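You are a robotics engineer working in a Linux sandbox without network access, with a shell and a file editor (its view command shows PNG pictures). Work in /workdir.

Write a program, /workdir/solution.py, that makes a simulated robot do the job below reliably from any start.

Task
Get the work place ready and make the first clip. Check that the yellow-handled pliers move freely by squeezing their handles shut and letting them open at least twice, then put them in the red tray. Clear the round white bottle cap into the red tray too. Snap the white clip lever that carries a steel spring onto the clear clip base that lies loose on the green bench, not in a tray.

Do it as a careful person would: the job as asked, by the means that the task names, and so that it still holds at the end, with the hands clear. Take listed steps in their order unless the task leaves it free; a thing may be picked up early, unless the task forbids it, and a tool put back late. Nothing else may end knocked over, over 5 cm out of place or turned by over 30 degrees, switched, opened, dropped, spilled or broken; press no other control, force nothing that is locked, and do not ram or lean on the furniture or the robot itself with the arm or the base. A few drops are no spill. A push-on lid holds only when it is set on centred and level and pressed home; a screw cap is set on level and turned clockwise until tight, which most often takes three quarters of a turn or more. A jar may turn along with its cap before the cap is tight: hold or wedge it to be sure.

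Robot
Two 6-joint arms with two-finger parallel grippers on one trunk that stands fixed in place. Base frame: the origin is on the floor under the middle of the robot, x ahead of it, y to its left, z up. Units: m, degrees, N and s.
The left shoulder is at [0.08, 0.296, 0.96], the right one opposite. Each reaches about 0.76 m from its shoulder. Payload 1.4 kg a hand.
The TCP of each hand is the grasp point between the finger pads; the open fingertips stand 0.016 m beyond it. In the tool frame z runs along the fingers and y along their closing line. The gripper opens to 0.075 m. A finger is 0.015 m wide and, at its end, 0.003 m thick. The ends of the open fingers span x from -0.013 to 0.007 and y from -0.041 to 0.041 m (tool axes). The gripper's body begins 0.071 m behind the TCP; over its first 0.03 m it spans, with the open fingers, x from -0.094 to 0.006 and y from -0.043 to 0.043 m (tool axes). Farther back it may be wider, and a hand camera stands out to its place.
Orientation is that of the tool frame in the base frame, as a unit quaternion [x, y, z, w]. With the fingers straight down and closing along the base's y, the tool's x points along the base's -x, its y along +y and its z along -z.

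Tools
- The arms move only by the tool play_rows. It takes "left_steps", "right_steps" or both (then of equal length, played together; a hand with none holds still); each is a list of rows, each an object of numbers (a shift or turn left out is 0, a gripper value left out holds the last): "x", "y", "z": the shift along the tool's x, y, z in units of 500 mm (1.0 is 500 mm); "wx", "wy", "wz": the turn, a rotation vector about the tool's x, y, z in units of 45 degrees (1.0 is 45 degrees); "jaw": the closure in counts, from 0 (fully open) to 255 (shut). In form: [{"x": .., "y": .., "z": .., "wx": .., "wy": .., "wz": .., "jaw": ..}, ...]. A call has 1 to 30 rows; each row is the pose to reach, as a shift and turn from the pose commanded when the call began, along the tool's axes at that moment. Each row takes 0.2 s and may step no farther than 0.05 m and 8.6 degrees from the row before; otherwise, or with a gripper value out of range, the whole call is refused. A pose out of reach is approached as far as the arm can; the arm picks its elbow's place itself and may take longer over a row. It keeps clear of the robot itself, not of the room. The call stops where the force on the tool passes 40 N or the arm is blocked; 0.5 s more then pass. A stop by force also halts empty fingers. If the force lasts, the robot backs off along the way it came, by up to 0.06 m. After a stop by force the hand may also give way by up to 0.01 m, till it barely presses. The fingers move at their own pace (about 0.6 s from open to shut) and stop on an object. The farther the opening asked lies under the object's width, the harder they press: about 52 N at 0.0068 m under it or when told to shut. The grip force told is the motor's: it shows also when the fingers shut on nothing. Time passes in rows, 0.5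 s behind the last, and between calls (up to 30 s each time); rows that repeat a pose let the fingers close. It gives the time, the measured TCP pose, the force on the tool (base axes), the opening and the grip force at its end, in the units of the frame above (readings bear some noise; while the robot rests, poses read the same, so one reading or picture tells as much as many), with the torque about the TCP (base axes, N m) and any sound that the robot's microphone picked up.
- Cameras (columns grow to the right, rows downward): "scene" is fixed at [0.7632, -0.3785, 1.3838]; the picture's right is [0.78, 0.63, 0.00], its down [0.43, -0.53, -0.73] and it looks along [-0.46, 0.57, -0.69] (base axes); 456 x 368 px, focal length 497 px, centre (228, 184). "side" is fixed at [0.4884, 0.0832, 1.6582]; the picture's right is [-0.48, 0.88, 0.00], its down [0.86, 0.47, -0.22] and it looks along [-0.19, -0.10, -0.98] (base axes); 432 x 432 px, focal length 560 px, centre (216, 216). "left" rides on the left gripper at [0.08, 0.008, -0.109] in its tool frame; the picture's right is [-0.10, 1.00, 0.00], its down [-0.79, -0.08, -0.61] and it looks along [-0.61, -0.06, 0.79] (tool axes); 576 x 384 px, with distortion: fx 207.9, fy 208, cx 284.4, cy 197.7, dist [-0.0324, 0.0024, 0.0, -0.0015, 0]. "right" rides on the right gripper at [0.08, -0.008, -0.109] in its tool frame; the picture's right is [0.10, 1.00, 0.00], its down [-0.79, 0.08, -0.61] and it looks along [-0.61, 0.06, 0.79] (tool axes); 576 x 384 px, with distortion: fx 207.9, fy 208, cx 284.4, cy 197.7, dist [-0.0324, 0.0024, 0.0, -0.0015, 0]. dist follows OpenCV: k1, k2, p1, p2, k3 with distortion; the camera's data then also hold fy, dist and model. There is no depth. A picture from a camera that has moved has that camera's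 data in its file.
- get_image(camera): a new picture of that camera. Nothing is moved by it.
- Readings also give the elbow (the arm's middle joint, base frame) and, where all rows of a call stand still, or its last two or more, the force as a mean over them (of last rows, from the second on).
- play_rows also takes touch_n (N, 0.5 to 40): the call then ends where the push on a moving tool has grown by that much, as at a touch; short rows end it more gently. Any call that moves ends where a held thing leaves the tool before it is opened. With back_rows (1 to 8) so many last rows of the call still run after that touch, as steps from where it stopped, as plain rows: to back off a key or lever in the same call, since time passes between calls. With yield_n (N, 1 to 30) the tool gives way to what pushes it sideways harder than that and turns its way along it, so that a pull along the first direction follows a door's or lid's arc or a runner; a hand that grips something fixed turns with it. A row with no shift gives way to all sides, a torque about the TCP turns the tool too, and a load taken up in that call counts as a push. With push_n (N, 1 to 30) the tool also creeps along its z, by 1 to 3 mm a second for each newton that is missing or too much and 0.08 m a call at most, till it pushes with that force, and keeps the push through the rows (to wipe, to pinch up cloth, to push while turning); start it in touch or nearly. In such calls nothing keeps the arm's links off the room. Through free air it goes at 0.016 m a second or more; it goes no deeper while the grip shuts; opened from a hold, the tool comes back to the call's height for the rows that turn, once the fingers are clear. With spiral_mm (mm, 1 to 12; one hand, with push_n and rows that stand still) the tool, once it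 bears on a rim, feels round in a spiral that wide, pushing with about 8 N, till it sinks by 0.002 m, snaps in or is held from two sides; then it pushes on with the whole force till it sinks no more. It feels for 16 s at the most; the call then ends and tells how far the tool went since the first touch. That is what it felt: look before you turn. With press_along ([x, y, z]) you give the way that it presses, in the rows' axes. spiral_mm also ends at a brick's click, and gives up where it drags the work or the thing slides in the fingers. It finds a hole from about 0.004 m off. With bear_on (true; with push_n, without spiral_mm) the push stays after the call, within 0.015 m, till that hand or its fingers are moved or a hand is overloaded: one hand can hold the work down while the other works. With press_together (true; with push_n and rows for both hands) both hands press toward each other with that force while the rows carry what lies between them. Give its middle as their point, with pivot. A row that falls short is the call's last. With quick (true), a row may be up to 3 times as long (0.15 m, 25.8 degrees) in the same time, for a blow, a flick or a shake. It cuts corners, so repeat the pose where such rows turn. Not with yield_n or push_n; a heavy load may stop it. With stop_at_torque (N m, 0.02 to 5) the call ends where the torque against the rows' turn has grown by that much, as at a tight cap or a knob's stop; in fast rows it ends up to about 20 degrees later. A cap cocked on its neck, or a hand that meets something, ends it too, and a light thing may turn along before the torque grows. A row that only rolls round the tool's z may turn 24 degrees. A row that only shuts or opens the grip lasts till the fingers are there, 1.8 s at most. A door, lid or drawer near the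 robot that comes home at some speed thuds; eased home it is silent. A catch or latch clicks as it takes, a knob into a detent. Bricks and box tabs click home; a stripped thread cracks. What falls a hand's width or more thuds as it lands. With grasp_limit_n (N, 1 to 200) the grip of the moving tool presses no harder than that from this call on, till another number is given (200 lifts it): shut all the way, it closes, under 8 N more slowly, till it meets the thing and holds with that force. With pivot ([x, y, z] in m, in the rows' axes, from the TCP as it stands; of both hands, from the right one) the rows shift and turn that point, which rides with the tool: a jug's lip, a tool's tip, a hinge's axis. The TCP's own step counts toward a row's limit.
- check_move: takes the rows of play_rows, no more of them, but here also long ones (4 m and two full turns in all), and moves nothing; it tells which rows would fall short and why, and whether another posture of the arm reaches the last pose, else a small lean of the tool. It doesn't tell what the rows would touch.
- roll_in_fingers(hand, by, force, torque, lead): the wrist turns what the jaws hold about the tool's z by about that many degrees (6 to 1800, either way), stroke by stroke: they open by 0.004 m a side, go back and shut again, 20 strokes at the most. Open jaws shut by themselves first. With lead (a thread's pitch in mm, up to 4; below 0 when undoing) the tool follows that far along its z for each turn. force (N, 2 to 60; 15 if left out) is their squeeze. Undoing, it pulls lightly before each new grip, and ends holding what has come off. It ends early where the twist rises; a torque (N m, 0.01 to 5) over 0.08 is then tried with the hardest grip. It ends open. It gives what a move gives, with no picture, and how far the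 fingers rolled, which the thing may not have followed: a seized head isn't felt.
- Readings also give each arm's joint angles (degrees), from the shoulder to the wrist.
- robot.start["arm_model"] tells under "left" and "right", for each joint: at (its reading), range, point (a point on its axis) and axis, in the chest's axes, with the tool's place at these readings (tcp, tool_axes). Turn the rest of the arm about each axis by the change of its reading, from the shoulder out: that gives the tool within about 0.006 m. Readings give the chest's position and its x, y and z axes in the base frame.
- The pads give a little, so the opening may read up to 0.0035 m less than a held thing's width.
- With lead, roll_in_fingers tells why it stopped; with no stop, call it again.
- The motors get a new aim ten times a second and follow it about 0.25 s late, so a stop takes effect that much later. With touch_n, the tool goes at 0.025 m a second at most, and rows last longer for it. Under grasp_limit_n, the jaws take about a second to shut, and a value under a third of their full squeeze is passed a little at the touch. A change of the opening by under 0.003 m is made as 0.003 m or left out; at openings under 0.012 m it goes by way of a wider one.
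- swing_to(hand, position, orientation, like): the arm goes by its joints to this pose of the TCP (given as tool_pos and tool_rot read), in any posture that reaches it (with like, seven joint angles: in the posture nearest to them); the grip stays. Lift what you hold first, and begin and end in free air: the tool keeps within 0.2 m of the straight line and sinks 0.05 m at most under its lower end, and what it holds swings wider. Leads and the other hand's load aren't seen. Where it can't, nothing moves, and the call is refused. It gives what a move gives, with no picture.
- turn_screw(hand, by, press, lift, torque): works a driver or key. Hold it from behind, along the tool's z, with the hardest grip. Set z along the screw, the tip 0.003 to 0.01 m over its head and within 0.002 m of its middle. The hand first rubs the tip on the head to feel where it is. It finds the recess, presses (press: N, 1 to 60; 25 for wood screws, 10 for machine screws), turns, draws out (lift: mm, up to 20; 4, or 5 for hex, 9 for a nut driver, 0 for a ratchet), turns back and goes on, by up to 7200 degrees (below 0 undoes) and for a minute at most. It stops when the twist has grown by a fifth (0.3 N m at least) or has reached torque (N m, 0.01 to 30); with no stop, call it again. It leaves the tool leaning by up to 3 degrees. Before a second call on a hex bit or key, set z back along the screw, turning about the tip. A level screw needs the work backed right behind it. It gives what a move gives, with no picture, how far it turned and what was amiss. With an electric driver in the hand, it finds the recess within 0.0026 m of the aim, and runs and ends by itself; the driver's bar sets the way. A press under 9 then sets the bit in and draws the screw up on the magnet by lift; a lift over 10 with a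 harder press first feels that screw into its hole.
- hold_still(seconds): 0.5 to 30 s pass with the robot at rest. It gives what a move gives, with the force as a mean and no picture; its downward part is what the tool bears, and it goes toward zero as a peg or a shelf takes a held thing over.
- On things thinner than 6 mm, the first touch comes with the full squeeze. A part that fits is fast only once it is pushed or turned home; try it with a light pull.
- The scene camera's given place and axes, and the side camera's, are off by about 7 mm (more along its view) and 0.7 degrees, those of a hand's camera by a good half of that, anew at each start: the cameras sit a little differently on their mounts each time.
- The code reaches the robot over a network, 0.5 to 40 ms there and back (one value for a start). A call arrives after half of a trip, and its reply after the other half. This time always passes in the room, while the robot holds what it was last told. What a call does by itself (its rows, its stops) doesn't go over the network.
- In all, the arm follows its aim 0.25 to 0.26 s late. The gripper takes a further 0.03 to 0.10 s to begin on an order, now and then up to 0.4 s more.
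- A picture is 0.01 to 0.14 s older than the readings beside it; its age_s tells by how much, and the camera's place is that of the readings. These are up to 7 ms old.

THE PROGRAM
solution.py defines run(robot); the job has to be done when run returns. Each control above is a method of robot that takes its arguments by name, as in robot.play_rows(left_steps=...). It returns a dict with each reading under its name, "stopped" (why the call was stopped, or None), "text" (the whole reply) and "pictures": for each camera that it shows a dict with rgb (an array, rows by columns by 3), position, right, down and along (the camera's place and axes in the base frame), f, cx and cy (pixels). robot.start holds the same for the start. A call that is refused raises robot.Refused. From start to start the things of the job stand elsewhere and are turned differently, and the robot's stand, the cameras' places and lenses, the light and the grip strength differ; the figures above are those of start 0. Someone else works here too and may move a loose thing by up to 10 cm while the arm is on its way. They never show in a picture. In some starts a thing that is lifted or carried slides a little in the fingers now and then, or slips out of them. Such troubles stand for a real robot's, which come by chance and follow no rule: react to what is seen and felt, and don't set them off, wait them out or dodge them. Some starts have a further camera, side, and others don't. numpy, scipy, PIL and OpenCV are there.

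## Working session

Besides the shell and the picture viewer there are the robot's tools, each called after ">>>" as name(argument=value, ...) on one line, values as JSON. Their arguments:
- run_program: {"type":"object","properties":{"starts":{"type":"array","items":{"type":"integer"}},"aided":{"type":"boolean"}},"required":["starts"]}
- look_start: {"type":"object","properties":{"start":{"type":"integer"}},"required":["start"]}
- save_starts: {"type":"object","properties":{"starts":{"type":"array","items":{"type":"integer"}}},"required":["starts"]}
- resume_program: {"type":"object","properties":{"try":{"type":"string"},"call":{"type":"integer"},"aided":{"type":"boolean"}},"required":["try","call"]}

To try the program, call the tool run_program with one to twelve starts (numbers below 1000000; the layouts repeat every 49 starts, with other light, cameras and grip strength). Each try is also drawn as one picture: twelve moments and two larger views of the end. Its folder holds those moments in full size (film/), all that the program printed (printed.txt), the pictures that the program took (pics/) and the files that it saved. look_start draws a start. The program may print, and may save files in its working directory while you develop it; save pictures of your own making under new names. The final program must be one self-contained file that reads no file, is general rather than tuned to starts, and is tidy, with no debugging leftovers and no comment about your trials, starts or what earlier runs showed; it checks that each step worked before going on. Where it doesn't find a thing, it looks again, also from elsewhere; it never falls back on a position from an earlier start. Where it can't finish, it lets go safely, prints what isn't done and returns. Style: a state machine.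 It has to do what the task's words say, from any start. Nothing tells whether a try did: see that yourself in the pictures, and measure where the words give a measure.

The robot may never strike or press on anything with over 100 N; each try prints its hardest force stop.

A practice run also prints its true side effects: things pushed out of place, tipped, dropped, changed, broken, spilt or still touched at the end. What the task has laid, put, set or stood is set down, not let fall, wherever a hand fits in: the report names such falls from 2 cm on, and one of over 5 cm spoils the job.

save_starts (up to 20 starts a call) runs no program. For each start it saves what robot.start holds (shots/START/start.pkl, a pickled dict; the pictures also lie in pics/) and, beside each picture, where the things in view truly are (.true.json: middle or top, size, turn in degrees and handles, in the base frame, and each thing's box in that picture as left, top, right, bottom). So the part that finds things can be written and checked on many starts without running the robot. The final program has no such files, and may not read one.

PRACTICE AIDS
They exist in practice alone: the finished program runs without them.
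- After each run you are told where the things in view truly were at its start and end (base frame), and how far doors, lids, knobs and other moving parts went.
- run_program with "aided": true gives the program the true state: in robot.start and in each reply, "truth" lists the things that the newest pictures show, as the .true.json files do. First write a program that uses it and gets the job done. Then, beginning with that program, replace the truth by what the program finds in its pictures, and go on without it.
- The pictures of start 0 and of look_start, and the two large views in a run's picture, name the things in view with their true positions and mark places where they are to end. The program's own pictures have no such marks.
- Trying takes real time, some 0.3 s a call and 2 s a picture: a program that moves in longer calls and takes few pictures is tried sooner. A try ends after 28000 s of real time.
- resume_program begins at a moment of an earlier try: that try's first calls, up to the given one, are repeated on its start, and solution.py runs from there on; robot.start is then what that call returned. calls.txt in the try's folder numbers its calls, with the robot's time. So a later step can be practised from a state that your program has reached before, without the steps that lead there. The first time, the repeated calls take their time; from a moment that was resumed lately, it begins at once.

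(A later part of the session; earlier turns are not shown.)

View /workdir/runs/056_start1035/film.png

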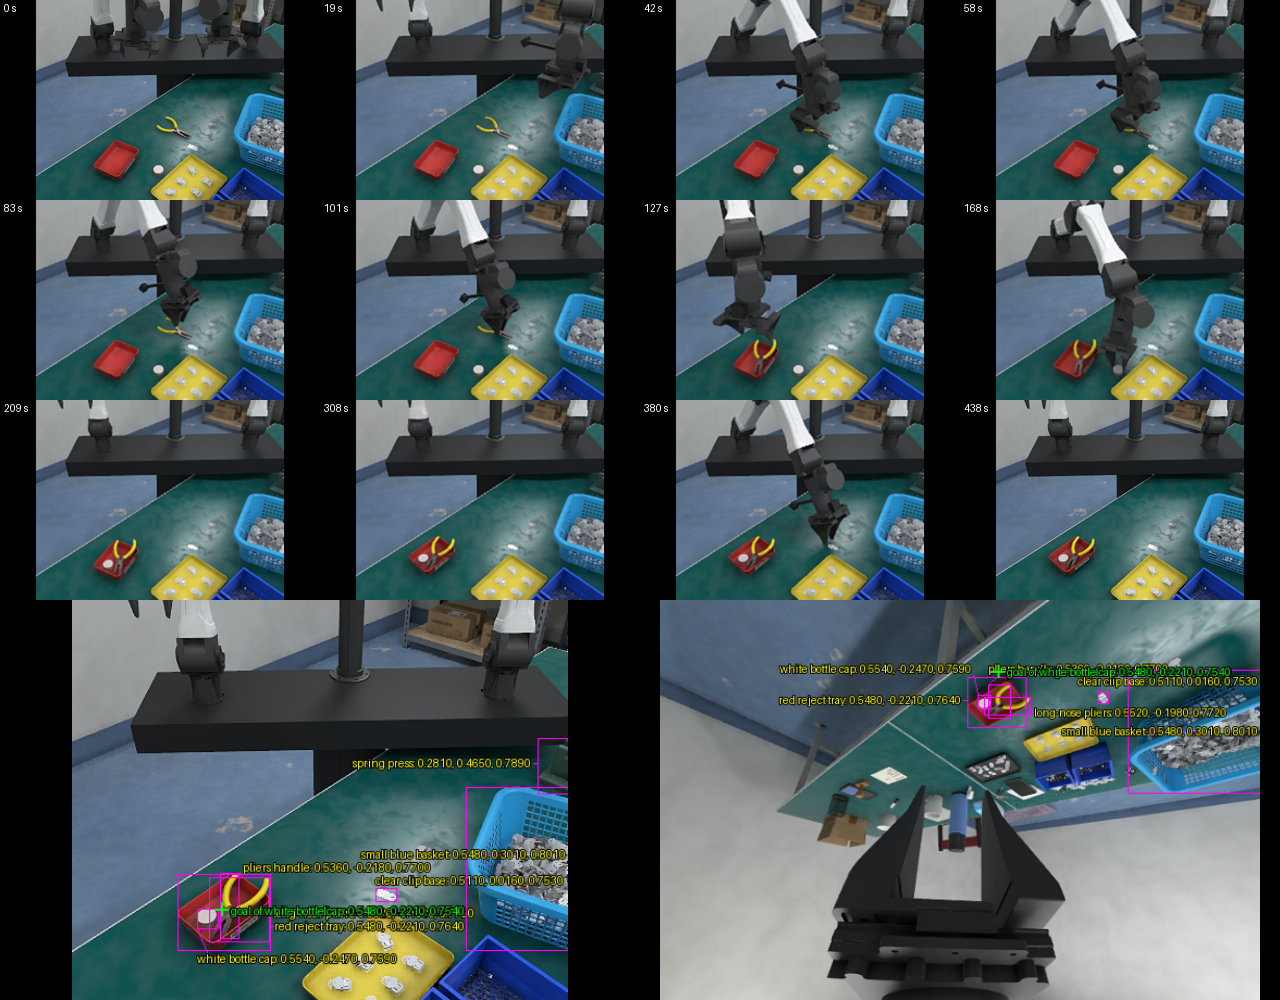

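```bash
cd /workdir && cat src/h_job.py
```

```text
# ---------------------------------------------------------------- the skills

PARKED = np.array([0, -10, 80, 75, 0, 0.0])
LOOKOUTS = np.array([[-32, 33, 80, 57, 0, -25.0], [-20, 33, 85, 60, 0, 70.0]])
MIRROR = {"left": np.ones(6), "right": np.array([-1, 1, 1, 1, -1, -1.0])}
LOOK_HEIGHT = 0.09


class Worker:
    """Looks round, takes things and sets them down. One arm works while the other is parked."""

    def __init__(self, robot):
        self.estimate = Estimate()
        self.arms = {hand: Arm(hand, robot, self.estimate) for hand in HANDS}
        self.eyes = Eyes(robot, self.estimate, self.arms)
        self.room = self.planner = self.attempt = None
        self.homes = {}

    def rise(self, arm, height=0.14):
        arm.glide(arm.tool.raised(max(0.0, BENCH_Z + height - arm.tool(FINGERTIP)[2])))

    def park(self, arm):
        if np.abs(arm.joints - PARKED).max() > 3:
            self.rise(arm)
            arm.follow([PARKED])

    def use(self, hand):
        for other in HANDS:
            if other != hand:
                self.park(self.arms[other])
        return self.arms[hand]

    def fixed_views(self):
        return (self.eyes.view(camera) for camera in self.eyes.fixed)

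    def hand_views(self):
        """Pictures from high up, from two places for each empty hand."""
        for hand in () if any(arm.load for arm in self.arms.values()) else HANDS:
            arm = self.use(hand)
            self.rise(arm)
            for joints in LOOKOUTS:
                arm.follow([joints * MIRROR[hand]], gap=FULL_GAP)
                yield self.eyes.view(hand)

    def parked_views(self):
        for arm in self.arms.values():
            self.park(arm)
        yield from self.fixed_views()

    def find(self, *kinds):
        """Look for one thing in any of its forms, with one camera after the other; returns the form seen."""
        for kind in kinds:
            self.estimate.forget(kind)
        for view in chain(self.hand_views(), self.parked_views()):
            seen = self.eyes.scan(view, kinds)
            for kind in kinds:
                if kind in seen:
                    return kind
        raise Setback(f"no camera shows the {kinds[0].name}")

    def need(self, *kinds):
        for kind in kinds:
            if not self.estimate.knows(kind):
                self.find(kind)

    def travel(self, arm, goal, **options):
        """Go to a tool pose, no higher than it takes to stay clear of everything."""
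        first, last = arm.joints, self.estimate.joints_for(arm.hand, goal)
        count = int(np.abs(last - first).max() / 6) + 2
        shares = np.linspace(0, 1, count)
        poses = [self.estimate.tool(arm.hand, first + share * (last - first)) for share in shares]
        ends = np.interp(shares, (0, 1), (arm.tool(FINGERTIP)[2], goal(FINGERTIP)[2]))
        points = hand_points(options.get("gap", arm.gap))
        if arm.load:
            points = np.vstack([points, arm.held(arm.load.shape.points)])
        for height in BENCH_Z + np.arange(0.02, 0.17, 0.01):
            route = [pose.raised(max(height, end) - pose(FINGERTIP)[2]) for pose, end in zip(poses, ends)]
            if all(min(self.room.clearance(pose(points), [])) > 0.012 for pose in route):
                break
        level = [self.estimate.joints_for(arm.hand, pose) for pose in route[1:]]
        arm.follow(arm.line(arm.tool, route[0]) + level + arm.line(route[-1], goal), pace=0.025, **options)

    def reach(self, kind, option):
        """Bring the fingers down to a thing, looking at it on the way, and feel for the height."""
        arm, grasp, planned = self.use(option.hand), option.grasp, self.estimate.place(kind)

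        def tool(height):
            place = self.estimate.place(kind)
            return (place if kind.period else Pose(place.pos, planned.rot)).raised(height) @ grasp.twist @ grasp.tool

        self.attempt = arm.hand, tool(0)
        self.travel(arm, tool(LOOK_HEIGHT), gap=FULL_GAP)
        self.eyes.watch(arm.hand, kind, has_to_show=True)
        for height in (0.04, 0.016):
            arm.glide(tool(height), gap=grasp.opening)
            self.eyes.watch(arm.hand, kind)
        arm.settle(tool(0.014)(FINGERTIP), (0.001, 0.002))
        floor = tool(-grasp.rise)(FINGERTIP)[2]
        for _ in range(3):
            if not arm.lower_onto(floor) or arm.tool(FINGERTIP)[2] > floor + 0.008:
                raise Setback(f"the fingers did not get down to the {kind.name}")
            self.estimate.take_height(arm.hand, lambda: arm.tool(FINGERTIP)[2:] - floor + 0.9 * MM, 0.4 * MM)
            landing = arm.joints
            arm.dip(-grasp.rise - 0.001)
            for _ in range(2):
                self.eyes.watch(arm.hand, kind, alone=True)
                arm.settle(tool(0)(FINGERTIP), (0.8 * MM, 0.5 * MM))
            if abs((tool(0).inv() @ self.estimate.tool(arm.hand, landing))(FINGERTIP)[1]) < 0.0035:
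                break  # otherwise a finger may have landed on the thing itself
        if not grasp.rise:
            arm.dip(0.002)
        return arm

    def take(self, kind, option):
        arm, grasp = self.reach(kind, option), option.grasp
        held = arm.tool.inv() @ self.estimate.place(kind) @ grasp.twist
        arm.grip(0, rows=5, grasp_limit_n=4)
        arm.grip(0, grasp_limit_n=grasp.force)
        self.estimate.forget(kind)
        self.homes.pop(kind, None)
        if not grasp.widths[0] < arm.gap < grasp.widths[1]:
            raise Setback(f"the fingers missed the {kind.name}")
        arm.load, arm.held = kind, Pose(held.pos * [1, 0, 1], grasp.tool.inv().rot) @ kind.rest
        arm.glide(arm.tool.raised(0.018), spacing=0.005)
        return arm

    def release(self, arm, opening):
        arm.relax()
        arm.load = None
        arm.grip(opening, rows=3)
        arm.glide(arm.tool.raised(0.045), spacing=0.008)

    def set_down(self, arm, goal, opening, form, landmark=None):
        """Lower the held thing till it is borne, and let go. `goal` is its pose, from the landmark if there is one."""
        def pose():
            return self.estimate.place(landmark) @ goal if landmark else goal

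        def tool(height):
            return pose().raised(height) @ form.rest @ arm.held.inv()

        self.travel(arm, tool(0.045))
        if landmark:
            if not set(self.eyes.scan(self.eyes.view(arm.hand))) & {landmark, *STOWED.values()}:
                self.eyes.lose(landmark)
            arm.glide(tool(0.028))
            arm.settle(tool(0.028)(FINGERTIP), (0.001, 0.002))
        arm.glide(tool(0.007), spacing=0.005)
        arm.settle(tool(0.006)(FINGERTIP), (0.0015, 0.002), tries=5)
        floor = tool(0)(FINGERTIP)[2]
        if form is LEVER:  # a push would drive its spring out
            arm.settle(tool(0.0005)(FINGERTIP), (0.002, 0.001), tries=5)
        elif not arm.lower_onto(floor) or arm.tool(FINGERTIP)[2] > floor + 0.012:
            raise Setback(f"the {form.name} did not come to rest at the right height")
        self.estimate.expect(form, pose(), 0.008)
        self.release(arm, opening)

    def confirm(self, arm, form):
        """Look at a thing that has just been let go."""
        self.rise(arm, LOOK_HEIGHT + 0.02)
        arm.grip(FULL_GAP)
        if form not in self.eyes.scan(self.eyes.view(arm.hand), [form]):
            self.eyes.lose(form)

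    def carry(self, kind, option, form, landmark=None):
        goal = self.estimate.place(landmark).inv() @ option.goal if landmark else option.goal
        arm = self.take(kind, option)
        self.set_down(arm, goal @ kind.rest @ form.rest.inv(), option.grasp.letting_go, form, landmark)
        self.confirm(arm, form)

    def choose(self, kind, options, enough=EASY):
        """The easiest option; where none is easy enough, the thing is first brought to a better spot."""
        for move in range(3):
            best = self.planner.best_at(kind, self.estimate.place(kind), options)
            if best.ease >= enough or move == 2:
                break
            relay = self.planner.relay(kind, options)
            if relay.ease <= best.ease + 2 * bool(best.hand):
                break
            self.carry(kind, relay, kind)
        if not best.hand:
            self.estimate.forget(kind)
            raise Setback(f"the {kind.name} cannot be reached")
        return best

    def put_aside(self, arm):
        """Set what the hand holds down on the nearest free spot of the bench."""
        kind, grasp = arm.load, Grasp(arm.load.rest @ arm.held.inv(), arm.gap / MM + 12)
        below = arm.tool(arm.held.pos)
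        goals = [(PLENTY - 50 * np.hypot(*(spot.pos - below)[:2]), spot) for _, spot in self.room.spots(kind)]
        for option in self.planner.carrying(kind, goals, [Option(PLENTY, arm.hand, grasp)]):
            return self.set_down(arm, option.goal, grasp.letting_go, kind)
        self.let_go(arm)

    def let_go(self, arm):
        """Lower what the hand holds onto whatever is under it."""
        arm.lower_onto(BENCH_Z + 0.04, beyond=0.055)
        self.release(arm, arm.gap + 0.008)

    def free_hands(self):
        """Set down what a hand still holds, open it and lift it clear."""
        for arm in self.arms.values():
            for kind in (TRAY, BASE):
                if arm.load and arm.load is not kind and not self.estimate.knows(kind):
                    self.rise(arm, 0.045)
                    any(kind in self.eyes.scan(self.eyes.view(name), [kind]) for name in [arm.hand, *self.eyes.fixed])
            if arm.load:
                self.put_aside(arm)
            elif arm.tool(FINGERTIP)[2] < BENCH_Z + 0.04:
                self.release(arm, min(arm.gap + 0.01, FULL_GAP))


# ---------------------------------------------------------------- the job

class State(Enum):
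    SURVEY = "finding the things"
    CHECK_PLIERS = "checking the pliers"
    STOW_PLIERS = "putting the pliers in the tray"
    STOW_CAP = "putting the cap in the tray"
    MAKE_CLIP = "snapping the lever onto the base"
    WITHDRAW = "taking the hands away"
    END = "end"


class Job(Worker):
    """The state machine. A state that meets a setback is entered again, with free hands and after a new look."""

    TRIES = 7

    def __init__(self, robot):
        super().__init__(robot)
        self.robot, self.snapped, self.setbacks = robot, False, Counter()
        self.machine = {  # state: its action, the next state, and the next state when it has to be given up
            State.SURVEY: (self.survey, State.CHECK_PLIERS, State.WITHDRAW),
            State.CHECK_PLIERS: (self.check_pliers, State.STOW_PLIERS, State.STOW_PLIERS),
            State.STOW_PLIERS: (lambda: self.stow(PLIERS), State.STOW_CAP, State.STOW_CAP),
            State.STOW_CAP: (lambda: self.stow(CAP), State.MAKE_CLIP, State.MAKE_CLIP),
            State.MAKE_CLIP: (self.make_clip, State.WITHDRAW, State.WITHDRAW),
            State.WITHDRAW: (self.withdraw, State.END, State.END)}

    def run(self):
        state, done = State.SURVEY, set()
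        while state is not State.END:
            action, following, instead = self.machine[state]
            try:
                if state is not State.WITHDRAW or not self.setbacks[state]:
                    self.free_hands()
                action()
                done.add(state)
                state = following
            except (Setback, self.robot.Refused) as setback:
                print(f"Setback in {state.value}: {setback}")
                self.estimate.unsettle()
                if self.attempt:
                    self.planner.failures.append(self.attempt)
                    self.attempt = None
                self.setbacks[state] += 1
                if self.setbacks[state] == self.TRIES:
                    state = instead
        undone = [state.value for state in self.machine if state not in done]
        print("Not done: " + "; ".join(undone) if undone else "The job is done.")

    def survey(self):
        views = []
        for view in chain(self.fixed_views(), self.hand_views()):
            self.eyes.scan(view, [kind for kind in KINDS if not self.estimate.knows(kind)])
            views.append(view)
        self.room = Room(self.estimate, views)
        self.planner = Planner(self.estimate, self.room)

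    def check_pliers(self):
        self.need(PLIERS)
        option = self.choose(PLIERS, free_choice(SQUEEZING))
        arm, (least, most) = self.reach(PLIERS, option), option.grasp.widths
        for _ in range(3):
            shut = arm.grip(0, rows=7, grasp_limit_n=option.grasp.force)
            arm.grip(FULL_GAP, rows=4)
            if not least < shut < most:
                raise Setback("the pliers' handles did not shut")
        self.release(arm, FULL_GAP)
        self.estimate.expect(PLIERS, self.estimate.place(PLIERS), 0.008)
        self.confirm(arm, PLIERS)

    def stow(self, kind):
        stowed = STOWED[kind]
        self.need(TRAY)
        if not self.estimate.knows(kind) and self.find(kind, stowed) is stowed:
            return
        goals = self.planner.pliers_goals() if kind is PLIERS else self.planner.cap_goals()
        option = self.choose(kind, self.planner.carrying(kind, goals, free_choice(CARRYING[kind])))
        self.carry(kind, option, stowed, landmark=TRAY)

    def make_clip(self):
        if self.snapped:
            return
        self.need(LEVER, BASE)
        option = self.choose(LEVER, free_choice([LEVER_GRASP]), enough=0.0)
        self.choose(BASE, [Option(PLENTY, option.hand, SEAT_GRASP)])
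        arm = self.take(LEVER, option)
        seating = Seating(arm, self.eyes, picky=self.setbacks[State.MAKE_CLIP] < 3)
        self.attempt = arm.hand, seating.tool_for((0, 0, 0))
        self.travel(arm, seating.tool_for(BEHIND).raised(0.01))
        seating.stand_behind()
        home = self.homes.setdefault(BASE, self.estimate.place(BASE))
        self.snapped = seating.run()
        floor = arm.tool(FINGERTIP)[2]
        if not seating.base_comes_along():
            self.snapped = False
            raise Setback("the lever did not snap onto the base")
        if apart(home, self.estimate.place(BASE))[0] < 0.05:  # undo what the dips have pushed and turned the base
            arm.glide(home @ self.estimate.place(BASE).inv() @ arm.tool, spacing=0.005)
        arm.lower_onto(floor)
        self.release(arm, option.grasp.letting_go)

    def withdraw(self):
        for arm in self.arms.values():
            if arm.load:
                self.let_go(arm)
            self.park(arm)


def run(robot):
    Job(robot).run()
```

```bash
cd /workdir && ls runs/056_start1035 runs/056_start1035/pics | tr '\n' ' '; echo; cat runs/056_start1035/calls.txt | awk '{printf "%s:%s:%s ", $1,$2,substr($4,1,4) $5}' ; echo; cat src/g_clip.py
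```

```text
runs/056_start1035: calls.txt film film.png pics printed.txt solution.py  runs/056_start1035/pics: 000_left.json 000_left.png 000_right.json 000_right.png 000_scene.json 000_scene.png 000_side.json 000_side.png 001_side.json 001_side.png 002_scene.json 002_scene.png 008_left.json 008_left.png 010_left.json 010_left.png 017_right.json 017_right.png 020_right.json 020_right.png 023_right.json 023_right.png 025_right.json 025_right.png 027_right.json 027_right.png 033_right.json 033_right.png 047_right.json 047_right.png 069_right.json 069_right.png 071_right.json 071_right.png 074_right.json 074_right.png 076_right.json 076_right.png 083_right.json 083_right.png 096_right.json 096_right.png 103_right.json 103_right.png 126_right.json 126_right.png 129_right.json 129_right.png 131_right.json 131_right.png 133_right.json 133_right.png 136_right.json 136_right.png 145_right.json 145_right.png 152_right.json 152_right.png 178_left.json 178_left.png 180_left.json 180_left.png 186_right.json 186_right.png 189_right.json 189_right.png 191_right.json 191_right.png 193_right.json 193_right.png 200_right.json 200_right.png 205_left.json 205_left.png 207_left.json 207_left.png 213_right.json 213_right.png 215_right.json 215_right.png 217_right.json 217_right.png 219_right.json 219_right.png 226_right.json 226_right.png 228_right.json 228_right.png 230_right.json 230_right.png 246_right.json 246_right.png 248_right.json 248_right.png 250_right.json 250_right.png 260_right.json 260_right.png 262_right.json 262_right.png 264_right.json 264_right.png 282_right.json 282_right.png 284_right.json 284_right.png 286_right.json 286_right.png 293_right.json 293_right.png 295_right.json 295_right.png 297_right.json 297_right.png 311_right.json 311_right.png 314_right.json 314_right.png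 316_right.json 316_right.png 
1:0.1:get_ 2:5.3:get_ 3:7.7:play 4:9.6:play 5:10.3:play 6:12.4:play 7:12.5:get_ 8:16.9:play 9:16.9:get_ 10:18.9:play 11:21.2:play 12:21.9:play 13:24.4:play 14:24.4:get_ 15:29.4:play 16:29.4:get_ 17:35.0:play 18:35.0:get_ 19:37.6:play 20:37.6:get_ 21:39.8:play 22:39.8:get_ 23:42.2:play 24:43.1:play 25:44.0:play 26:44.7:play 27:44.7:get_ 28:45.9:play 29:46.6:play 30:47.3:play 31:48.0:play 32:48.8:play 33:49.5:play 34:50.2:play 35:51.0:play 36:51.7:play 37:52.4:play 38:53.2:play 39:53.2:get_ 40:54.4:play 41:55.1:play 42:55.8:play 43:56.5:play 44:57.2:play 45:57.9:play 46:60.6:play 47:62.2:play 48:64.9:play 49:66.4:play 50:68.9:play 51:70.4:play 52:71.1:play 53:72.2:play 54:74.0:play 55:75.4:play 56:76.3:play 57:76.3:get_ 58:80.4:play 59:80.4:get_ 60:83.2:play 61:83.2:get_ 62:85.1:play 63:85.1:get_ 64:86.6:play 65:87.3:play 66:89.1:play 67:89.8:play 68:90.5:play 69:90.5:get_ 70:91.6:play 71:92.3:play 72:93.0:play 73:93.8:play 74:94.5:play 75:95.2:play 76:95.9:play 77:96.6:play 78:97.3:play 79:98.2:play 80:98.9:play 81:98.9:get_ 82:101.3:play 83:102.7:play 84:104.0:play 85:108.2:play 86:108.2:get_ 87:109.5:play 88:110.2:play 89:111.1:play 90:111.8:play 91:112.6:play 92:114.1:play 93:114.8:play 94:115.5:play 95:116.2:play 96:116.9:play 97:117.7:play 98:119.4:play 99:120.3:play 100:121.2:play 101:121.9:play 102:123.2:play 103:125.0:play 104:126.1:play 105:127.4:play 106:127.4:get_ 107:150.6:play 108:150.6:get_ 109:152.8:play 110:152.8:get_ 111:154.8:play 112:154.8:get_ 113:157.2:play 114:158.0:play 115:158.0:get_ 116:158.9:play 117:159.6:play 118:160.5:play 119:161.2:play 120:162.0:play 121:162.7:play 122:163.4:play 123:163.4:get_ 124:164.4:play 125:166.7:play 126:167.6:play 127:168.9:play 128:172.1:play 129:172.1:get_ 130:174.1:play 131:174.8:play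 132:175.5:play 133:176.2:play 134:176.9:play 135:177.7:play 136:179.2:play 137:180.0:play 138:181.5:play 139:183.0:play 140:184.2:play 141:185.1:play 142:186.0:play 143:186.7:play 144:188.0:play 145:189.8:play 146:191.1:play 147:193.2:play 148:194.1:play 149:197.0:play 150:197.7:play 151:200.3:play 152:200.3:get_ 153:204.9:play 154:205.0:get_ 155:207.2:play 156:209.5:play 157:210.2:play 158:212.9:play 159:212.9:get_ 160:247.8:play 161:247.8:get_ 162:250.0:play 163:250.0:get_ 164:252.0:play 165:252.0:get_ 166:253.8:play 167:255.2:play 168:256.9:play 169:291.2:play 170:291.2:get_ 171:293.6:play 172:295.9:play 173:296.6:play 174:299.1:play 175:299.1:get_ 176:303.6:play 177:303.6:get_ 178:305.8:play 179:308.1:play 180:308.8:play 181:311.5:play 182:311.5:get_ 183:318.2:play 184:318.2:get_ 185:320.2:play 186:320.2:get_ 187:322.2:play 188:322.2:get_ 189:323.3:play 190:324.6:play 191:326.3:play 192:330.3:play 193:330.3:get_ 194:334.0:play 195:334.0:get_ 196:335.6:play 197:335.6:get_ 198:337.0:play 199:337.7:play 200:338.4:play 201:339.1:play 202:339.9:play 203:340.6:play 204:341.3:play 205:342.0:play 206:342.7:play 207:343.4:play 208:344.8:play 209:346.5:play 210:351.4:play 211:351.4:get_ 212:353.5:play 213:353.5:get_ 214:355.4:play 215:355.4:get_ 216:356.7:play 217:357.4:play 218:358.2:play 219:358.9:play 220:360.0:play 221:361.7:play 222:365.9:play 223:365.9:get_ 224:368.1:play 225:368.1:get_ 226:370.1:play 227:370.1:get_ 228:371.5:play 229:372.4:play 230:373.1:play 231:373.8:play 232:374.5:play 233:375.2:play 234:375.9:play 235:376.6:play 236:377.4:play 237:379.7:play 238:382.0:play 239:382.8:play 240:384.1:play 241:385.8:play 242:391.2:play 243:391.2:get_ 244:393.1:play 245:393.1:get_ 246:395.0:play 247:395.0:get_ 248:396.4:play 249:397.8:play 250:399.5:play 251:403.4:play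 252:403.4:get_ 253:405.3:play 254:405.3:get_ 255:407.1:play 256:407.1:get_ 257:408.6:play 258:409.4:play 259:410.1:play 260:410.8:play 261:411.5:play 262:412.2:play 263:412.9:play 264:413.6:play 265:414.4:play 266:415.9:play 267:417.6:play 268:423.2:play 269:423.2:get_ 270:426.9:play 271:426.9:get_ 272:428.7:play 273:428.7:get_ 274:430.1:play 275:431.4:play 276:433.1:play 277:434.6:play 278:437.5:play 

# ---------------------------------------------------------------- setting the lever on the base

SEATED = Pose((-2.8 * MM, 0, 4.0 * MM))
NOTCHES = np.array([-1.3 * MM, 0, 0])
HOVER = 1.2 * MM
TOUCHING, ON_POSTS = 4.7 * MM, 3.9 * MM  # heights of the notches as the joints read them: just in touch, and borne
RECOIL = np.array([-0.25 * MM, 0])  # how the notches' measured place changes as the soft wrist takes the load
BEHIND = np.array([-24, 0, 11])
HELD_LEVER = lever_shape(shaded=True)
USUAL_TILT, MOST_TILT = np.array([3.5, 1.0]), 7.0

LEVER_GRASP, = grasps(-8.0, [0], [23], [0], 28, 35, (13, 19), rise=1.3)
SEAT_GRASP = Grasp(SEATED @ LEVER.rest.inv() @ LEVER_GRASP.tool, 28, approach=BEHIND, spare=9)


class Odds:
    """Where the lever has to land, as sight measures it, for the posts to enter; each miss lowers the odds there."""

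    LIKELIEST = np.array([-0.4, 0.0]) * MM

    def __init__(self):
        self.grid = self.LIKELIEST + 0.1 * MM * np.moveaxis(np.mgrid[-30:31, -20:21], 0, -1)
        self.odds = self.bell(self.LIKELIEST, (0.6, 0.35)) + 0.02 * self.bell(self.LIKELIEST, (1.3, 0.8))

    def bell(self, middle, spread):
        return np.exp(-0.5 * np.square((self.grid - middle) / MM / spread).sum(-1))

    def aim(self):
        return self.grid.reshape(-1, 2)[np.argmax(ndimage.gaussian_filter(self.odds, 4))]

    def missed_at(self, landing):
        self.odds *= 1 - 0.55 * self.bell(landing, (0.4, 0.28))


class Seating:
    """Brings the held lever's two notches down over the base's two posts and presses it home.

    The notches leave half a millimetre of play and the loose base gives way to any push from the side, so the lever is
    lined up by sight just over the posts and dipped; where it lands on them, it is lifted and lined up anew."""

    def __init__(self, arm, eyes, picky):
        self.arm, self.eyes, self.picky = arm, eyes, picky
        self.estimate, self.odds = eyes.estimate, Odds()

    @property
    def notches(self):
        return self.arm.held(NOTCHES)

    def offset(self):
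        """Where the lever's notches are from their seat, in the base's axes."""
        return (self.estimate.place(BASE) @ SEATED).inv()(self.arm.tool(self.notches)) - NOTCHES

    def tool_for(self, offset):
        return self.estimate.place(BASE) @ Pose(np.array(offset) * MM) @ SEATED @ self.arm.held.inv()

    def see_lever(self, view):
        """Measure where the lever sits between the fingers, whose pads set its turn."""
        own, fingers, guess = view.from_pose(self.estimate.lens(view)), fingers_at(Pose(), view.gap), self.arm.held
        match = Match(own, fingers + [(HELD_LEVER, guess)], margin=8, window=own.pixels(guess(HELD_LEVER.points)))
        shift = match.locate(lambda x, y: fingers + [(HELD_LEVER, guess.moved((x, y, 0)))])
        if match.quality < 0.6:
            raise Setback("the lever does not sit in the fingers as it should")
        self.arm.held = guess.moved(shift)

    def lever_tilt(self, view):
        """By how much the lever is pitched and rolled between the fingers, judged by colour alone."""
        own, fingers, held = view.from_pose(self.estimate.lens(view)), fingers_at(Pose(), view.gap), self.arm.held
        match = Match(own, fingers + [(HELD_LEVER, held)], 10, own.pixels(held(HELD_LEVER.points)), unshaded=True)

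        def parts(x):
            match.blur = 0.3 + 0.25 * np.exp(x[4])
            tilted = Pose(held.pos + [x[0] * MM, x[1] * MM, 0], held.rot @ turn(y=x[2]) @ turn(x=x[3]))
            return fingers + [(HELD_LEVER, tilted)]

        return match.refine(parts, [0.2, 0.2, 1, 1, 0.3], [5, 5, 20, 20, 1], rounds=14)[2:4] - USUAL_TILT

    def base_end_from(self, place):
        """How far the base's round end, which shows beyond the lever, is from a place; None if it does not show."""
        match = Match(self.eyes.view(self.arm.hand), BASE.parts(place), margin=10)
        shift = match.locate(lambda x, y: BASE.parts(place.moved((x, y, 0))))
        return shift if match.quality > 0.6 else None

    def see_base_end(self):
        place = self.estimate.place(BASE)
        shift = self.base_end_from(place)
        if shift is None:
            self.eyes.lose(BASE)
        self.estimate.expect(BASE, place.moved(shift), 0.003)

    def stand_behind(self):
        """From behind the base both parts show whole, which gives the turn between them."""
        arm = self.arm
        arm.glide(arm.tool.raised(max(0.0, BEHIND[2] * MM - self.offset()[2])), spacing=0.004)
        for _ in range(3):
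            arm.glide(self.tool_for(BEHIND))
            self.estimate.expect(BASE, self.estimate.place(BASE), 0.008)
            view = self.eyes.watch(arm.hand, BASE, has_to_show=True, alone=True)
            self.see_lever(view)
            distance, angle = apart(arm.tool, self.tool_for(BEHIND))
            if distance < 0.006 and angle < 2:
                break
        if distance > 0.012 or angle > 4:
            raise Setback("the hand does not get behind the base")
        if self.picky and np.abs(self.lever_tilt(view)).max() > MOST_TILT:
            raise Setback("the lever sits askew between the fingers")
        arm.glide(self.tool_for((0, 0, 9)), spacing=0.005)

    def line_up(self, aim, height, within):
        """Hover so that a dip would bring the notches to the aim at the height of the posts' tops."""
        slope = self.arm.slopes(self.notches)[SHOULDER] @ self.estimate.place(BASE).rot
        for patience in np.linspace(1, 2, 12):
            self.see_base_end()
            offset = self.offset()
            miss = aim - RECOIL - (offset + slope / slope[2] * (TOUCHING - offset[2]))[:2]
            rise = TOUCHING + height - offset[2]
            if np.hypot(*miss) < within * patience and abs(rise) < 0.7 * height:
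                return
            shift = np.r_[miss, 0] + slope / slope[2] * rise * (abs(rise) > 0.4 * height)
            self.arm.nudge(0.7 * self.estimate.place(BASE).rot @ shift, self.notches)

    def rests_on_posts(self):
        self.estimate.take_height(self.arm.hand, lambda: self.offset()[2:] - ON_POSTS, 0.3 * MM)

    def sinks(self, depth, least):
        before = self.offset()[2]
        self.arm.dip(depth)
        return before - self.offset()[2] > least

    def is_borne(self):
        """A stop may be no more than the shoulder's friction, which a deeper dip overcomes."""
        return not self.sinks(0.004, 0.6 * MM) and not self.sinks(0.007, 1.2 * MM)

    def feel_posts(self):
        """Rest the lever's plate on the posts, to learn their height exactly."""
        self.line_up(np.array([-3.5 * MM, 0]), 0.003, 0.001)
        for _ in range(8):
            if self.is_borne() and self.offset()[2] < ON_POSTS + 0.004:
                self.rests_on_posts()
                return self.lift()
        raise Setback("the base's posts were not felt")

    def lift(self):
        for _ in range(5):
            rise = TOUCHING + HOVER - self.offset()[2]
            if rise < 0.3 * HOVER:
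                return
            self.arm.dip(-rise)

    def dips_in(self):
        """One try to get the posts into the notches."""
        self.line_up(self.odds.aim(), HOVER, 0.33 * MM)
        self.arm.relax()
        for _ in range(2):
            self.arm.dip(0.004)
        if self.offset()[2] > ON_POSTS + 0.6 * MM:
            self.arm.dip(0.007)
        if self.offset()[2] < ON_POSTS - 1.3 * MM:
            return True
        self.rests_on_posts()
        self.see_base_end()
        self.odds.missed_at(self.offset()[:2])
        self.lift()
        return False

    def wiggle(self):
        """Slide the lever a little to all sides, so that it sinks squarely between the posts before it is pressed."""
        start, axes = self.arm.tool, self.estimate.place(BASE).rot
        for shift in 1.2 * MM * np.array([[1, 0, 0], [-1, 0, 0], [0, 1, 0], [0, -1, 0], [0, 0, 0]]):
            self.arm.follow([self.estimate.joints_for(self.arm.hand, start.moved(axes @ shift))], force=1.5)

    def press_home(self):
        self.arm.heard, start = "", self.arm.tool
        for force in (5, 9, 13, 16, 18, 20):
            if "snap" not in self.arm.heard:
                self.arm.press(force, self.notches, start)
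        self.arm.press(1, self.notches, start)
        return "snap" in self.arm.heard

    def base_comes_along(self):
        """A light pull shows whether the parts have joined."""
        self.arm.glide(self.arm.tool.raised(0.009), spacing=0.003)
        shift = self.base_end_from(self.arm.tool @ self.arm.held @ SEATED.inv())
        return shift is not None and np.linalg.norm(shift) < 3 * MM

    def run(self):
        """Returns whether the snap was heard."""
        self.feel_posts()
        for _ in range(18):
            if self.dips_in():
                self.wiggle()
                return self.press_home()
            self.stand_behind()
        raise Setback("the posts did not enter the lever's notches")
```

```bash
cd /workdir && cat src/f_room.py; cat dev/dbg.py dev/quiet.py dev/mk.sh
```

```text
# ---------------------------------------------------------------- free space and the choice of grasps

CELL, GRID_CORNER, GRID_SIZE = 0.005, np.array([0.1, -0.45, BENCH_Z]), (150, 190, 29)
PLENTY, EASY, FEASIBLE = 12.0, 4.0, -1.0
FAR, TRUNK_X = 0.04, 0.16
VESSEL_HEIGHTS = ((is_yellow, 0.019), (is_red, 0.029), (is_light_blue, 0.103))


def hand_wires():
    """Edges of one finger with the jaws shut, and of the gripper's body and its camera, in the tool's axes."""
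    sections = [(16, -5, 3), (0, -19, 7), (-14, -30, 9), (-32, -45, 19), (-50, -65, 22)]
    finger = prism(1, 1, box(-94, 6, 0, 25), -68, -55)
    for (z0, x0, y0), (z1, x1, y1) in zip(sections, sections[1:]):
        finger += walls(1, box(x0, 6, 0, y0), z0, box(x1, 6, 0, y1), z1)
    body = prism(1, 1, box(-94, 6, -50, 50), -110, -71) + prism(1, 1, box(60, 100, -30, 30), -130, -92)
    return wire(Shape(finger).loops(Pose()), 6 * MM), wire(Shape(body).loops(Pose()), 12 * MM)


FINGER_WIRE, BODY_WIRE = hand_wires()


@lru_cache(maxsize=32)
def hand_points(gap):
    finger = FINGER_WIRE + [0, gap / 2, 0]
    return np.vstack([finger, finger * [1, -1, 1], BODY_WIRE])


def nearest(tree, points):
    return min(tree.query(points, distance_upper_bound=FAR)[0].min(), FAR)


def with_content(mask):
    """The pixels of trays and baskets, and of what lies in them."""
    count, labels, stats, _ = cv2.connectedComponentsWithStats(cv2.dilate(np.uint8(mask), np.ones((3, 3), np.uint8)))
    filled = np.zeros(mask.shape, np.uint8)
    for label in 1 + np.flatnonzero(stats[1:count, cv2.CC_STAT_AREA] > 200):
        cv2.fillConvexPoly(filled, cv2.convexHull(cv2.findNonZero(np.uint8(labels == label))), 1)
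    return filled > 0


class Room:
    """What stands on the bench: space is solid until the bench, or a vessel of known height, has been seen below it."""

    def __init__(self, estimate, views):
        self.estimate = estimate
        self.points = np.float32(GRID_CORNER + CELL * np.moveaxis(np.indices(GRID_SIZE), 0, -1))
        free = np.logical_or.reduce([self.seen_through(view) for view in views])
        free[..., 0] |= self.under_things()
        labels, _ = ndimage.label(ndimage.binary_opening(free[..., 0], iterations=2))
        bench = labels == 1 + np.argmax(np.bincount(labels.ravel(), minlength=2)[1:])
        taken = ndimage.binary_opening(np.maximum.accumulate(bench, axis=0) & ~free[..., 0], np.ones((3, 3)))
        self.elbow_room = CELL * ndimage.distance_transform_edt(ndimage.binary_fill_holes(bench) & ~taken)
        overhang = CELL * ndimage.distance_transform_edt(~taken)[..., None]
        labels, _ = ndimage.label(~free & (overhang <= 0.012 + 0.3 * (self.points[..., 2] - BENCH_Z)))
        self.solid = cKDTree(self.points[np.isin(labels, labels[..., 0]) & (labels > 0)])

    def seen_through(self, view):
        rgb, view.pose = cv2.GaussianBlur(view.rgb, (0, 0), 1.0), self.estimate.camera(view)
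        tops = np.where(is_bench(rgb), 0, 255).astype(np.uint8)
        for colour, height in VESSEL_HEIGHTS:
            tops[with_content(colour(rgb))] = np.ceil(height / CELL)
        tops = cv2.dilate(tops | 255 * view.hidden, np.ones((3, 3), np.uint8))
        return np.dstack([view.sample(np.uint8(tops <= level), self.points[:, :, level]) > 0
                          for level in range(GRID_SIZE[2])])

    def under_things(self):
        covered = np.zeros(GRID_SIZE[:2], np.uint8)
        for kind in self.estimate.things():
            cells = self.cells(self.estimate.place(kind)(kind.outline))[:, ::-1]
            cv2.fillConvexPoly(covered, cv2.convexHull(np.ascontiguousarray(cells)), 1)
        return ndimage.binary_dilation(covered, iterations=2)

    @staticmethod
    def cells(points):
        return np.clip(np.round((points - GRID_CORNER)[:, :2] / CELL), 0, np.array(GRID_SIZE[:2]) - 1).astype(np.int32)

    def clearance(self, points, spared):
        """Distance of points from the known things, but for those spared, and from all else on the bench."""
        things = [nearest(kind.edges, self.estimate.place(kind).inv()(points))
                  for kind in self.estimate.things() if kind not in spared]
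        return min(things, default=FAR), nearest(self.solid, points)

    def room_round(self, kind, pose):
        """How far a thing at this pose would lie from all else, and from the bench's edge."""
        points = pose(kind.edges.data[::4])
        return min(self.elbow_room[tuple(self.cells(points).T)].min(), self.clearance(points, [kind])[0])

    def spots(self, kind):
        """Poses on the bare bench at which a thing could lie with room round it."""
        here = self.estimate.place(kind)(kind.mark) if self.estimate.knows(kind) else np.array([*WORK_CENTRE, 0])
        for centre in self.points[::5, ::5, 0][self.elbow_room[::5, ::5] > 0.04]:
            if np.hypot(*(centre[:2] - WORK_CENTRE)) < 0.25:
                for yaw in range(0, 360, 30):
                    pose = on_bench(centre - turn(z=yaw) @ kind.mark, yaw)
                    if self.room_round(kind, pose) > 0.028:
                        yield np.hypot(*(centre - here)[:2]), pose


class Grasp:
    """The tool's pose in the frame of a thing, with the fingers' opening, the grip's force and the widths that it may
    find, the fingertips' rise over the bench, and the offset from which they come (all lengths in mm). `twist` is
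    how the jaws move the thing as they shut; `spare` is the ease that has to be kept in reserve."""

    def __init__(self, tool, opening, force=0, widths=(0, 0), rise=0, approach=(0, 0, 15), twist=None, cost=0, spare=0):
        self.tool, self.force, self.twist, self.cost, self.spare = tool, force, twist or Pose(), cost, spare
        self.opening, self.widths, self.rise = opening * MM, np.array(widths) * MM, rise * MM
        self.approach, self.letting_go = np.array(approach) * MM, (opening - 4) * MM


def grasps(along, facings, leans, banks, opening, force, widths, rise=0.0, askew=(0,), flat=False, risk=0):
    """Grasps at a place along a thing's axis, with the fingertips just over the bench. Jaws that are set askew turn
    the thing as they shut; a flat thing is taken with the lowest part of the slanted fingertips."""
    found, place = [], Pose((along * MM, 0, 0))
    for facing, lean, bank, skew in product(facings, leans, banks, askew):
        tool = hand_at(place.pos, facing, lean, bank) @ Pose((-5 * MM * flat * np.tanh((lean + 12) / 25), 0, 0))
        cost = 0.06 * abs(lean - 8) + 0.4 * max(lean - 38, 0) + 0.3 * abs(bank) + 1.5 * (skew / 15) ** 2
        found.append(Grasp(tool.raised(rise * MM - lowest_corner(tool, opening * MM)), opening, force, widths, rise,
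                           twist=place @ Pose(rot=turn(z=skew)) @ place.inv(), cost=cost + risk))
    return found


LEANS = (-28, -20, -10, 0, 10, 20, 30, 38)
CARRYING = {PLIERS: grasps(-2, (0, 180), LEANS, (0, 8, -8), 28, 40, (13, 20), rise=0.5),
            CAP: grasps(0, range(0, 360, 20), (-15, 0, 12, 24, 32, 36, 41, 44), (0,), 38, 10, (22, 31), rise=2.5),
            BASE: grasps(-4, (0, 180), LEANS + (44,), (0,), 28, 12, (10, 15.5), askew=(0, 15, -15, 30, -30), flat=True),
            LEVER: grasps(-3, (0, 180), LEANS, (0,), 28, 15, (13, 20), rise=0.5, flat=True)}
# Beside a wall, the hand may only fit with its fingers at the base's two ends.
CARRYING[BASE] += grasps(0, (90, 270), LEANS, (0,), 44, 8, (27, 33), askew=(0, 10, -10), flat=True, risk=9.5)
SQUEEZING = grasps(45, (0, 180), LEANS, (0,), 75, 45, (35, 56))

Option = namedtuple("Option", "ease hand grasp goal", defaults=(None, None, None))


def free_choice(choices):
    return [Option(PLENTY - grasp.cost, hand, grasp) for hand in HANDS for grasp in choices]


def easiest(options):
    return sorted((option for option in options if option.hand), key=lambda option: -option.ease)[:10]


class Planner:
    """Chooses hand, grasp and goal by their ease: the least of what the joints and the surroundings have to spare.
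    Tool poses at which something has failed count as less easy."""

    def __init__(self, estimate, room):
        self.estimate, self.room, self.failures = estimate, room, []

    def ease(self, kind, option, pose, gap, to_beat):
        grasp, tool = option.grasp, pose @ option.grasp.tool
        ease = min(joint_room(self.estimate.joints_for(option.hand, tool)) - grasp.spare, PLENTY)
        share = 1 - grasp.cost / PLENTY
        if min(ease, share * ease) > to_beat:
            points, (back, _, low) = tool(hand_points(gap)), tool(BODY_WIRE).min(0)
            things, others = self.room.clearance(np.vstack([points, points + pose.rot @ grasp.approach]), [kind])
            room = min(3 * things - 4 * MM, 0.86 * others - 3.5 * MM, low - BENCH_Z - 2 * MM, back - TRUNK_X)
            ease = min(ease, room / MM - grasp.spare)
            share *= 0.6 ** sum(hand == option.hand and np.all(np.less(apart(tool, failed), (0.03, 15)))
                                for hand, failed in self.failures)
        return min(ease, share * ease)

    def best_at(self, kind, pose, options):
        """The easiest of these options for a thing that lies at this pose."""
        best = Option(FEASIBLE)
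        for option in sorted(options, key=lambda option: -option.ease):
            if option.ease <= best.ease:
                break
            ease = min(option.ease, self.ease(kind, option, pose @ option.grasp.twist, option.grasp.opening, best.ease))
            if ease > best.ease:
                best = option._replace(ease=ease)
        return best

    def carrying(self, kind, goals, options):
        """These options, each with its easiest goal among pairs of ease and pose."""
        goals, found = sorted(goals, key=lambda goal: -goal[0]), []
        for option in options:
            best = Option(FEASIBLE)
            for bound, goal in goals:
                if min(bound, option.ease) <= best.ease:
                    break
                ease = min(bound, option.ease, self.ease(kind, option, goal, option.grasp.letting_go, best.ease))
                if ease > best.ease:
                    best = option._replace(ease=ease, goal=goal)
            found += [best] * bool(best.hand)
        return found

    def relay(self, kind, options):
        """The easiest way to carry a thing to a spot on the bench at which one of these options is easy."""
        place, options = self.estimate.place(kind), easiest(options)
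        picks = easiest([self.best_at(kind, place, [option]) for option in free_choice(CARRYING[kind])])
        spots = self.room.spots(kind) if picks else []
        goals = [(self.best_at(kind, spot, options).ease - 12 * way, spot) for way, spot in spots]
        return (easiest(self.carrying(kind, goals, picks)) + [Option(FEASIBLE)])[0]

    def pliers_goals(self):
        """Poses in the tray that leave a pocket beside the nose, best with the handles away from the other things."""
        goals, stowed = [], STOWED[PLIERS]
        for end, side, (aside, yaw, ease) in product((0, 180), (1, -1), ((12, 11, PLENTY), (9, 7, 6.0))):
            tray = self.estimate.place(TRAY) @ Pose(rot=turn(z=end))
            place = tray @ Pose((0, -side * aside * MM, 0), turn(z=side * yaw))
            things, _ = self.room.clearance(place(PLIERS.edges.data), [PLIERS, TRAY])
            goals.append((ease - 0.15 * (FAR - things) / MM, place @ stowed.rest))
        return goals

    def cap_goals(self):
        """Poses on the tray's floor that are open from above."""
        tray, goals = self.estimate.place(TRAY), []
        column = np.vstack([face(1, arc(0, 0, 14.15), z)[0][1] for z in range(5, 45, 4)])
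        for x in np.linspace(-24, 24, 9) * MM:
            room, y = max((self.room.clearance(tray(column + (x, y, 0)), [CAP])[0], y) for y in np.arange(-18, 19) * MM)
            place = tray((x, y, 0))
            goals += [(3 * room / MM - 4, on_bench(place, yaw) @ STOWED[CAP].rest) for yaw in range(0, 360, 20)]
        return goals

import time as _time
def _wrap(cls,name,after):
    old=getattr(cls,name)
    def new(self,*a,**k):
        t=_time.process_time(); r=old(self,*a,**k); after(self,r,_time.process_time()-t,*a,**k); return r
    setattr(cls,name,new)
RB=[None]
def P(*a): print('[%d]'%RB[0].n,*a,flush=True)
def _tp(n):
    try: return RB[0].tp(n)
    except KeyError: return np.zeros(3),0,0
def _opt(o):
    if not o.hand: return 'none'
    r=(o.grasp.twist@o.grasp.tool).rot; return '%s ease %.1f face %.0f lean %.0f bank %.0f'%(o.hand,o.ease,heading(r[:,0]),np.degrees(np.arcsin(-r[2,0])),np.degrees(np.arcsin(r[2,1])))+(' goal %s %.0f'%((o.goal.pos[:2]*1000).round(),o.goal.yaw) if o.goal else '')
def _err(E,k):
    p,y,t=_tp(k.name); e=E.place(k); c=e({'pliers':[.0165,-.011,0]}.get(k.name,[0,0,0]))*1000
    return '%s %s %.0f'%(k.name,(c-p)[:2].round(),wrap(e.yaw-y) if k.period==360 else 0)
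_wrap(Job,'survey',lambda s,r,t:P('survey %.0fs'%t,[_err(s.estimate,k) for k in s.estimate.things()]))
_wrap(Planner,'relay',lambda s,r,t,k,o:P('relay %.1fs'%t,k.name,_opt(r)))
_wrap(Worker,'choose',lambda s,r,t,k,o,**kw:P('choose',k.name,_opt(r)))
_wrap(Worker,'find',lambda s,r,t,*k:P('found',_err(s.estimate,r),r in KINDS))
_wrap(Worker,'reach',lambda s,r,t,k,o:P('reached',k.name,'miss',((s.estimate.place(k)@o.grasp.twist@o.grasp.tool).pos-r.tool.pos)*-1000 if k.period else '','q',r.joints.round()))
_wrap(Worker,'take',lambda s,r,t,k,o,**kw:P('took',k.name,'gap %.1f'%(r.gap*1000),'held',r.held.pos*1000))
_wrap(Worker,'confirm',lambda s,r,t,a,k:P('confirmed',_err(s.estimate,k),'true z,tilt',_tp(k.name)[0][2],_tp(k.name)[2]))
def _tr():
    (a,ya,ta),(b,yb,tb)=_tp('lever'),_tp('base'); return 'T %s %d %d|%d'%(((a-b)@turn(z=yb)+[2.8,0,-1]).round(),wrap(ya-yb),ta,tb)
_wrap(Seating,'stand_behind',lambda s,r,t:P('behind gap %.1f'%(s.arm.gap*1000),'held',s.arm.held.pos*1000,'q',s.arm.joints.round(),_tr()))
_wrap(Seating,'line_up',lambda s,r,t,aim,h,w:P('  lined aim',aim*1000,'at',s.offset()*1000))
_rp=Seating.rests_on_posts
def _l(s):
    s.z0=s.offset()[2]*1000; _rp(s)
Seating.rests_on_posts=_l
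_wrap(Odds,'missed_at',lambda s,r,t,l:P('  missed at',l*1000,'z %.1f'%RB[0].seat.z0,_tr()))
_wrap(Seating,'__init__',lambda s,r,t,*a,**k:setattr(RB[0],'seat',s))
_wrap(Seating,'feel_posts',lambda s,r,t:P('  felt at z %.1f'%s.z0))
_wrap(Seating,'dips_in',lambda s,r,t:r and P('  IN',s.offset()*1000))
_bf=Seating.base_end_from
def _b(s,p):
    s.last=r=_bf(s,p); return r
Seating.base_end_from=_b
_wrap(Seating,'base_comes_along',lambda s,r,t:P('pull',r,None if s.last is None else s.last*1000,_tr(),'base z',_tp('base')[0][2]))
_press=Arm.press
def _p(a,f,pt,st):
    _press(a,f,pt,st); P('    press',f,a.force,'z %.1f'%((a.tool(pt)[2]-.754)*1000),'Fz',a.force[2],'gap %.1f'%(a.gap*1000),a.heard[-20:])
Arm.press=_p
def run(robot):
    RB[0]=rb=Rec(robot)
    try:
        job=Job(rb)
        for st in globals().get('SKIP',()): job.machine[st]=(lambda:None,)+job.machine[st][1:]
        job.run()
    finally: rb.save()
_wrap(Worker,'set_down',lambda s,r,t,a,g,o,f,*k:P('set down',f.name))
_wrap(Arm,'lower_onto',lambda s,r,t,h,**k:P('  lowered',r,'%.1f above, Fz %.1f'%((s.tool(FINGERTIP)[2]-h)*1000,s.force[2])))
_wrap(Seating,'lever_tilt',lambda s,r,t,v:P('  tilt',r))
_sk=Seating.sinks
def _s(s,d,l):
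    b=s.offset()[2]; r=_sk(s,d,l); P('    sinks %.0f: %.1f -> %.1f Fz %.1f'%(d*1000,b*1000,s.offset()[2]*1000,s.arm.force[2])); return r
Seating.sinks=_s
WALL=3300

_run0=run
def run(robot):
    import sys,io,builtins
    real=sys.stdout; sys.stdout=f=open('dbg.txt','w')
    try: _run0(robot)
    except RuntimeError: print('Not finished: wall limit')
    finally:
        sys.stdout=real; f.close()
        L=open('dbg.txt').read().splitlines(); print('\n'.join([l for l in L if l.startswith(('Setback','Not','The job'))][-6:]))
cd /workdir; cat src/[a-z]_*.py dev/rec.py "$@" > solution.py
```

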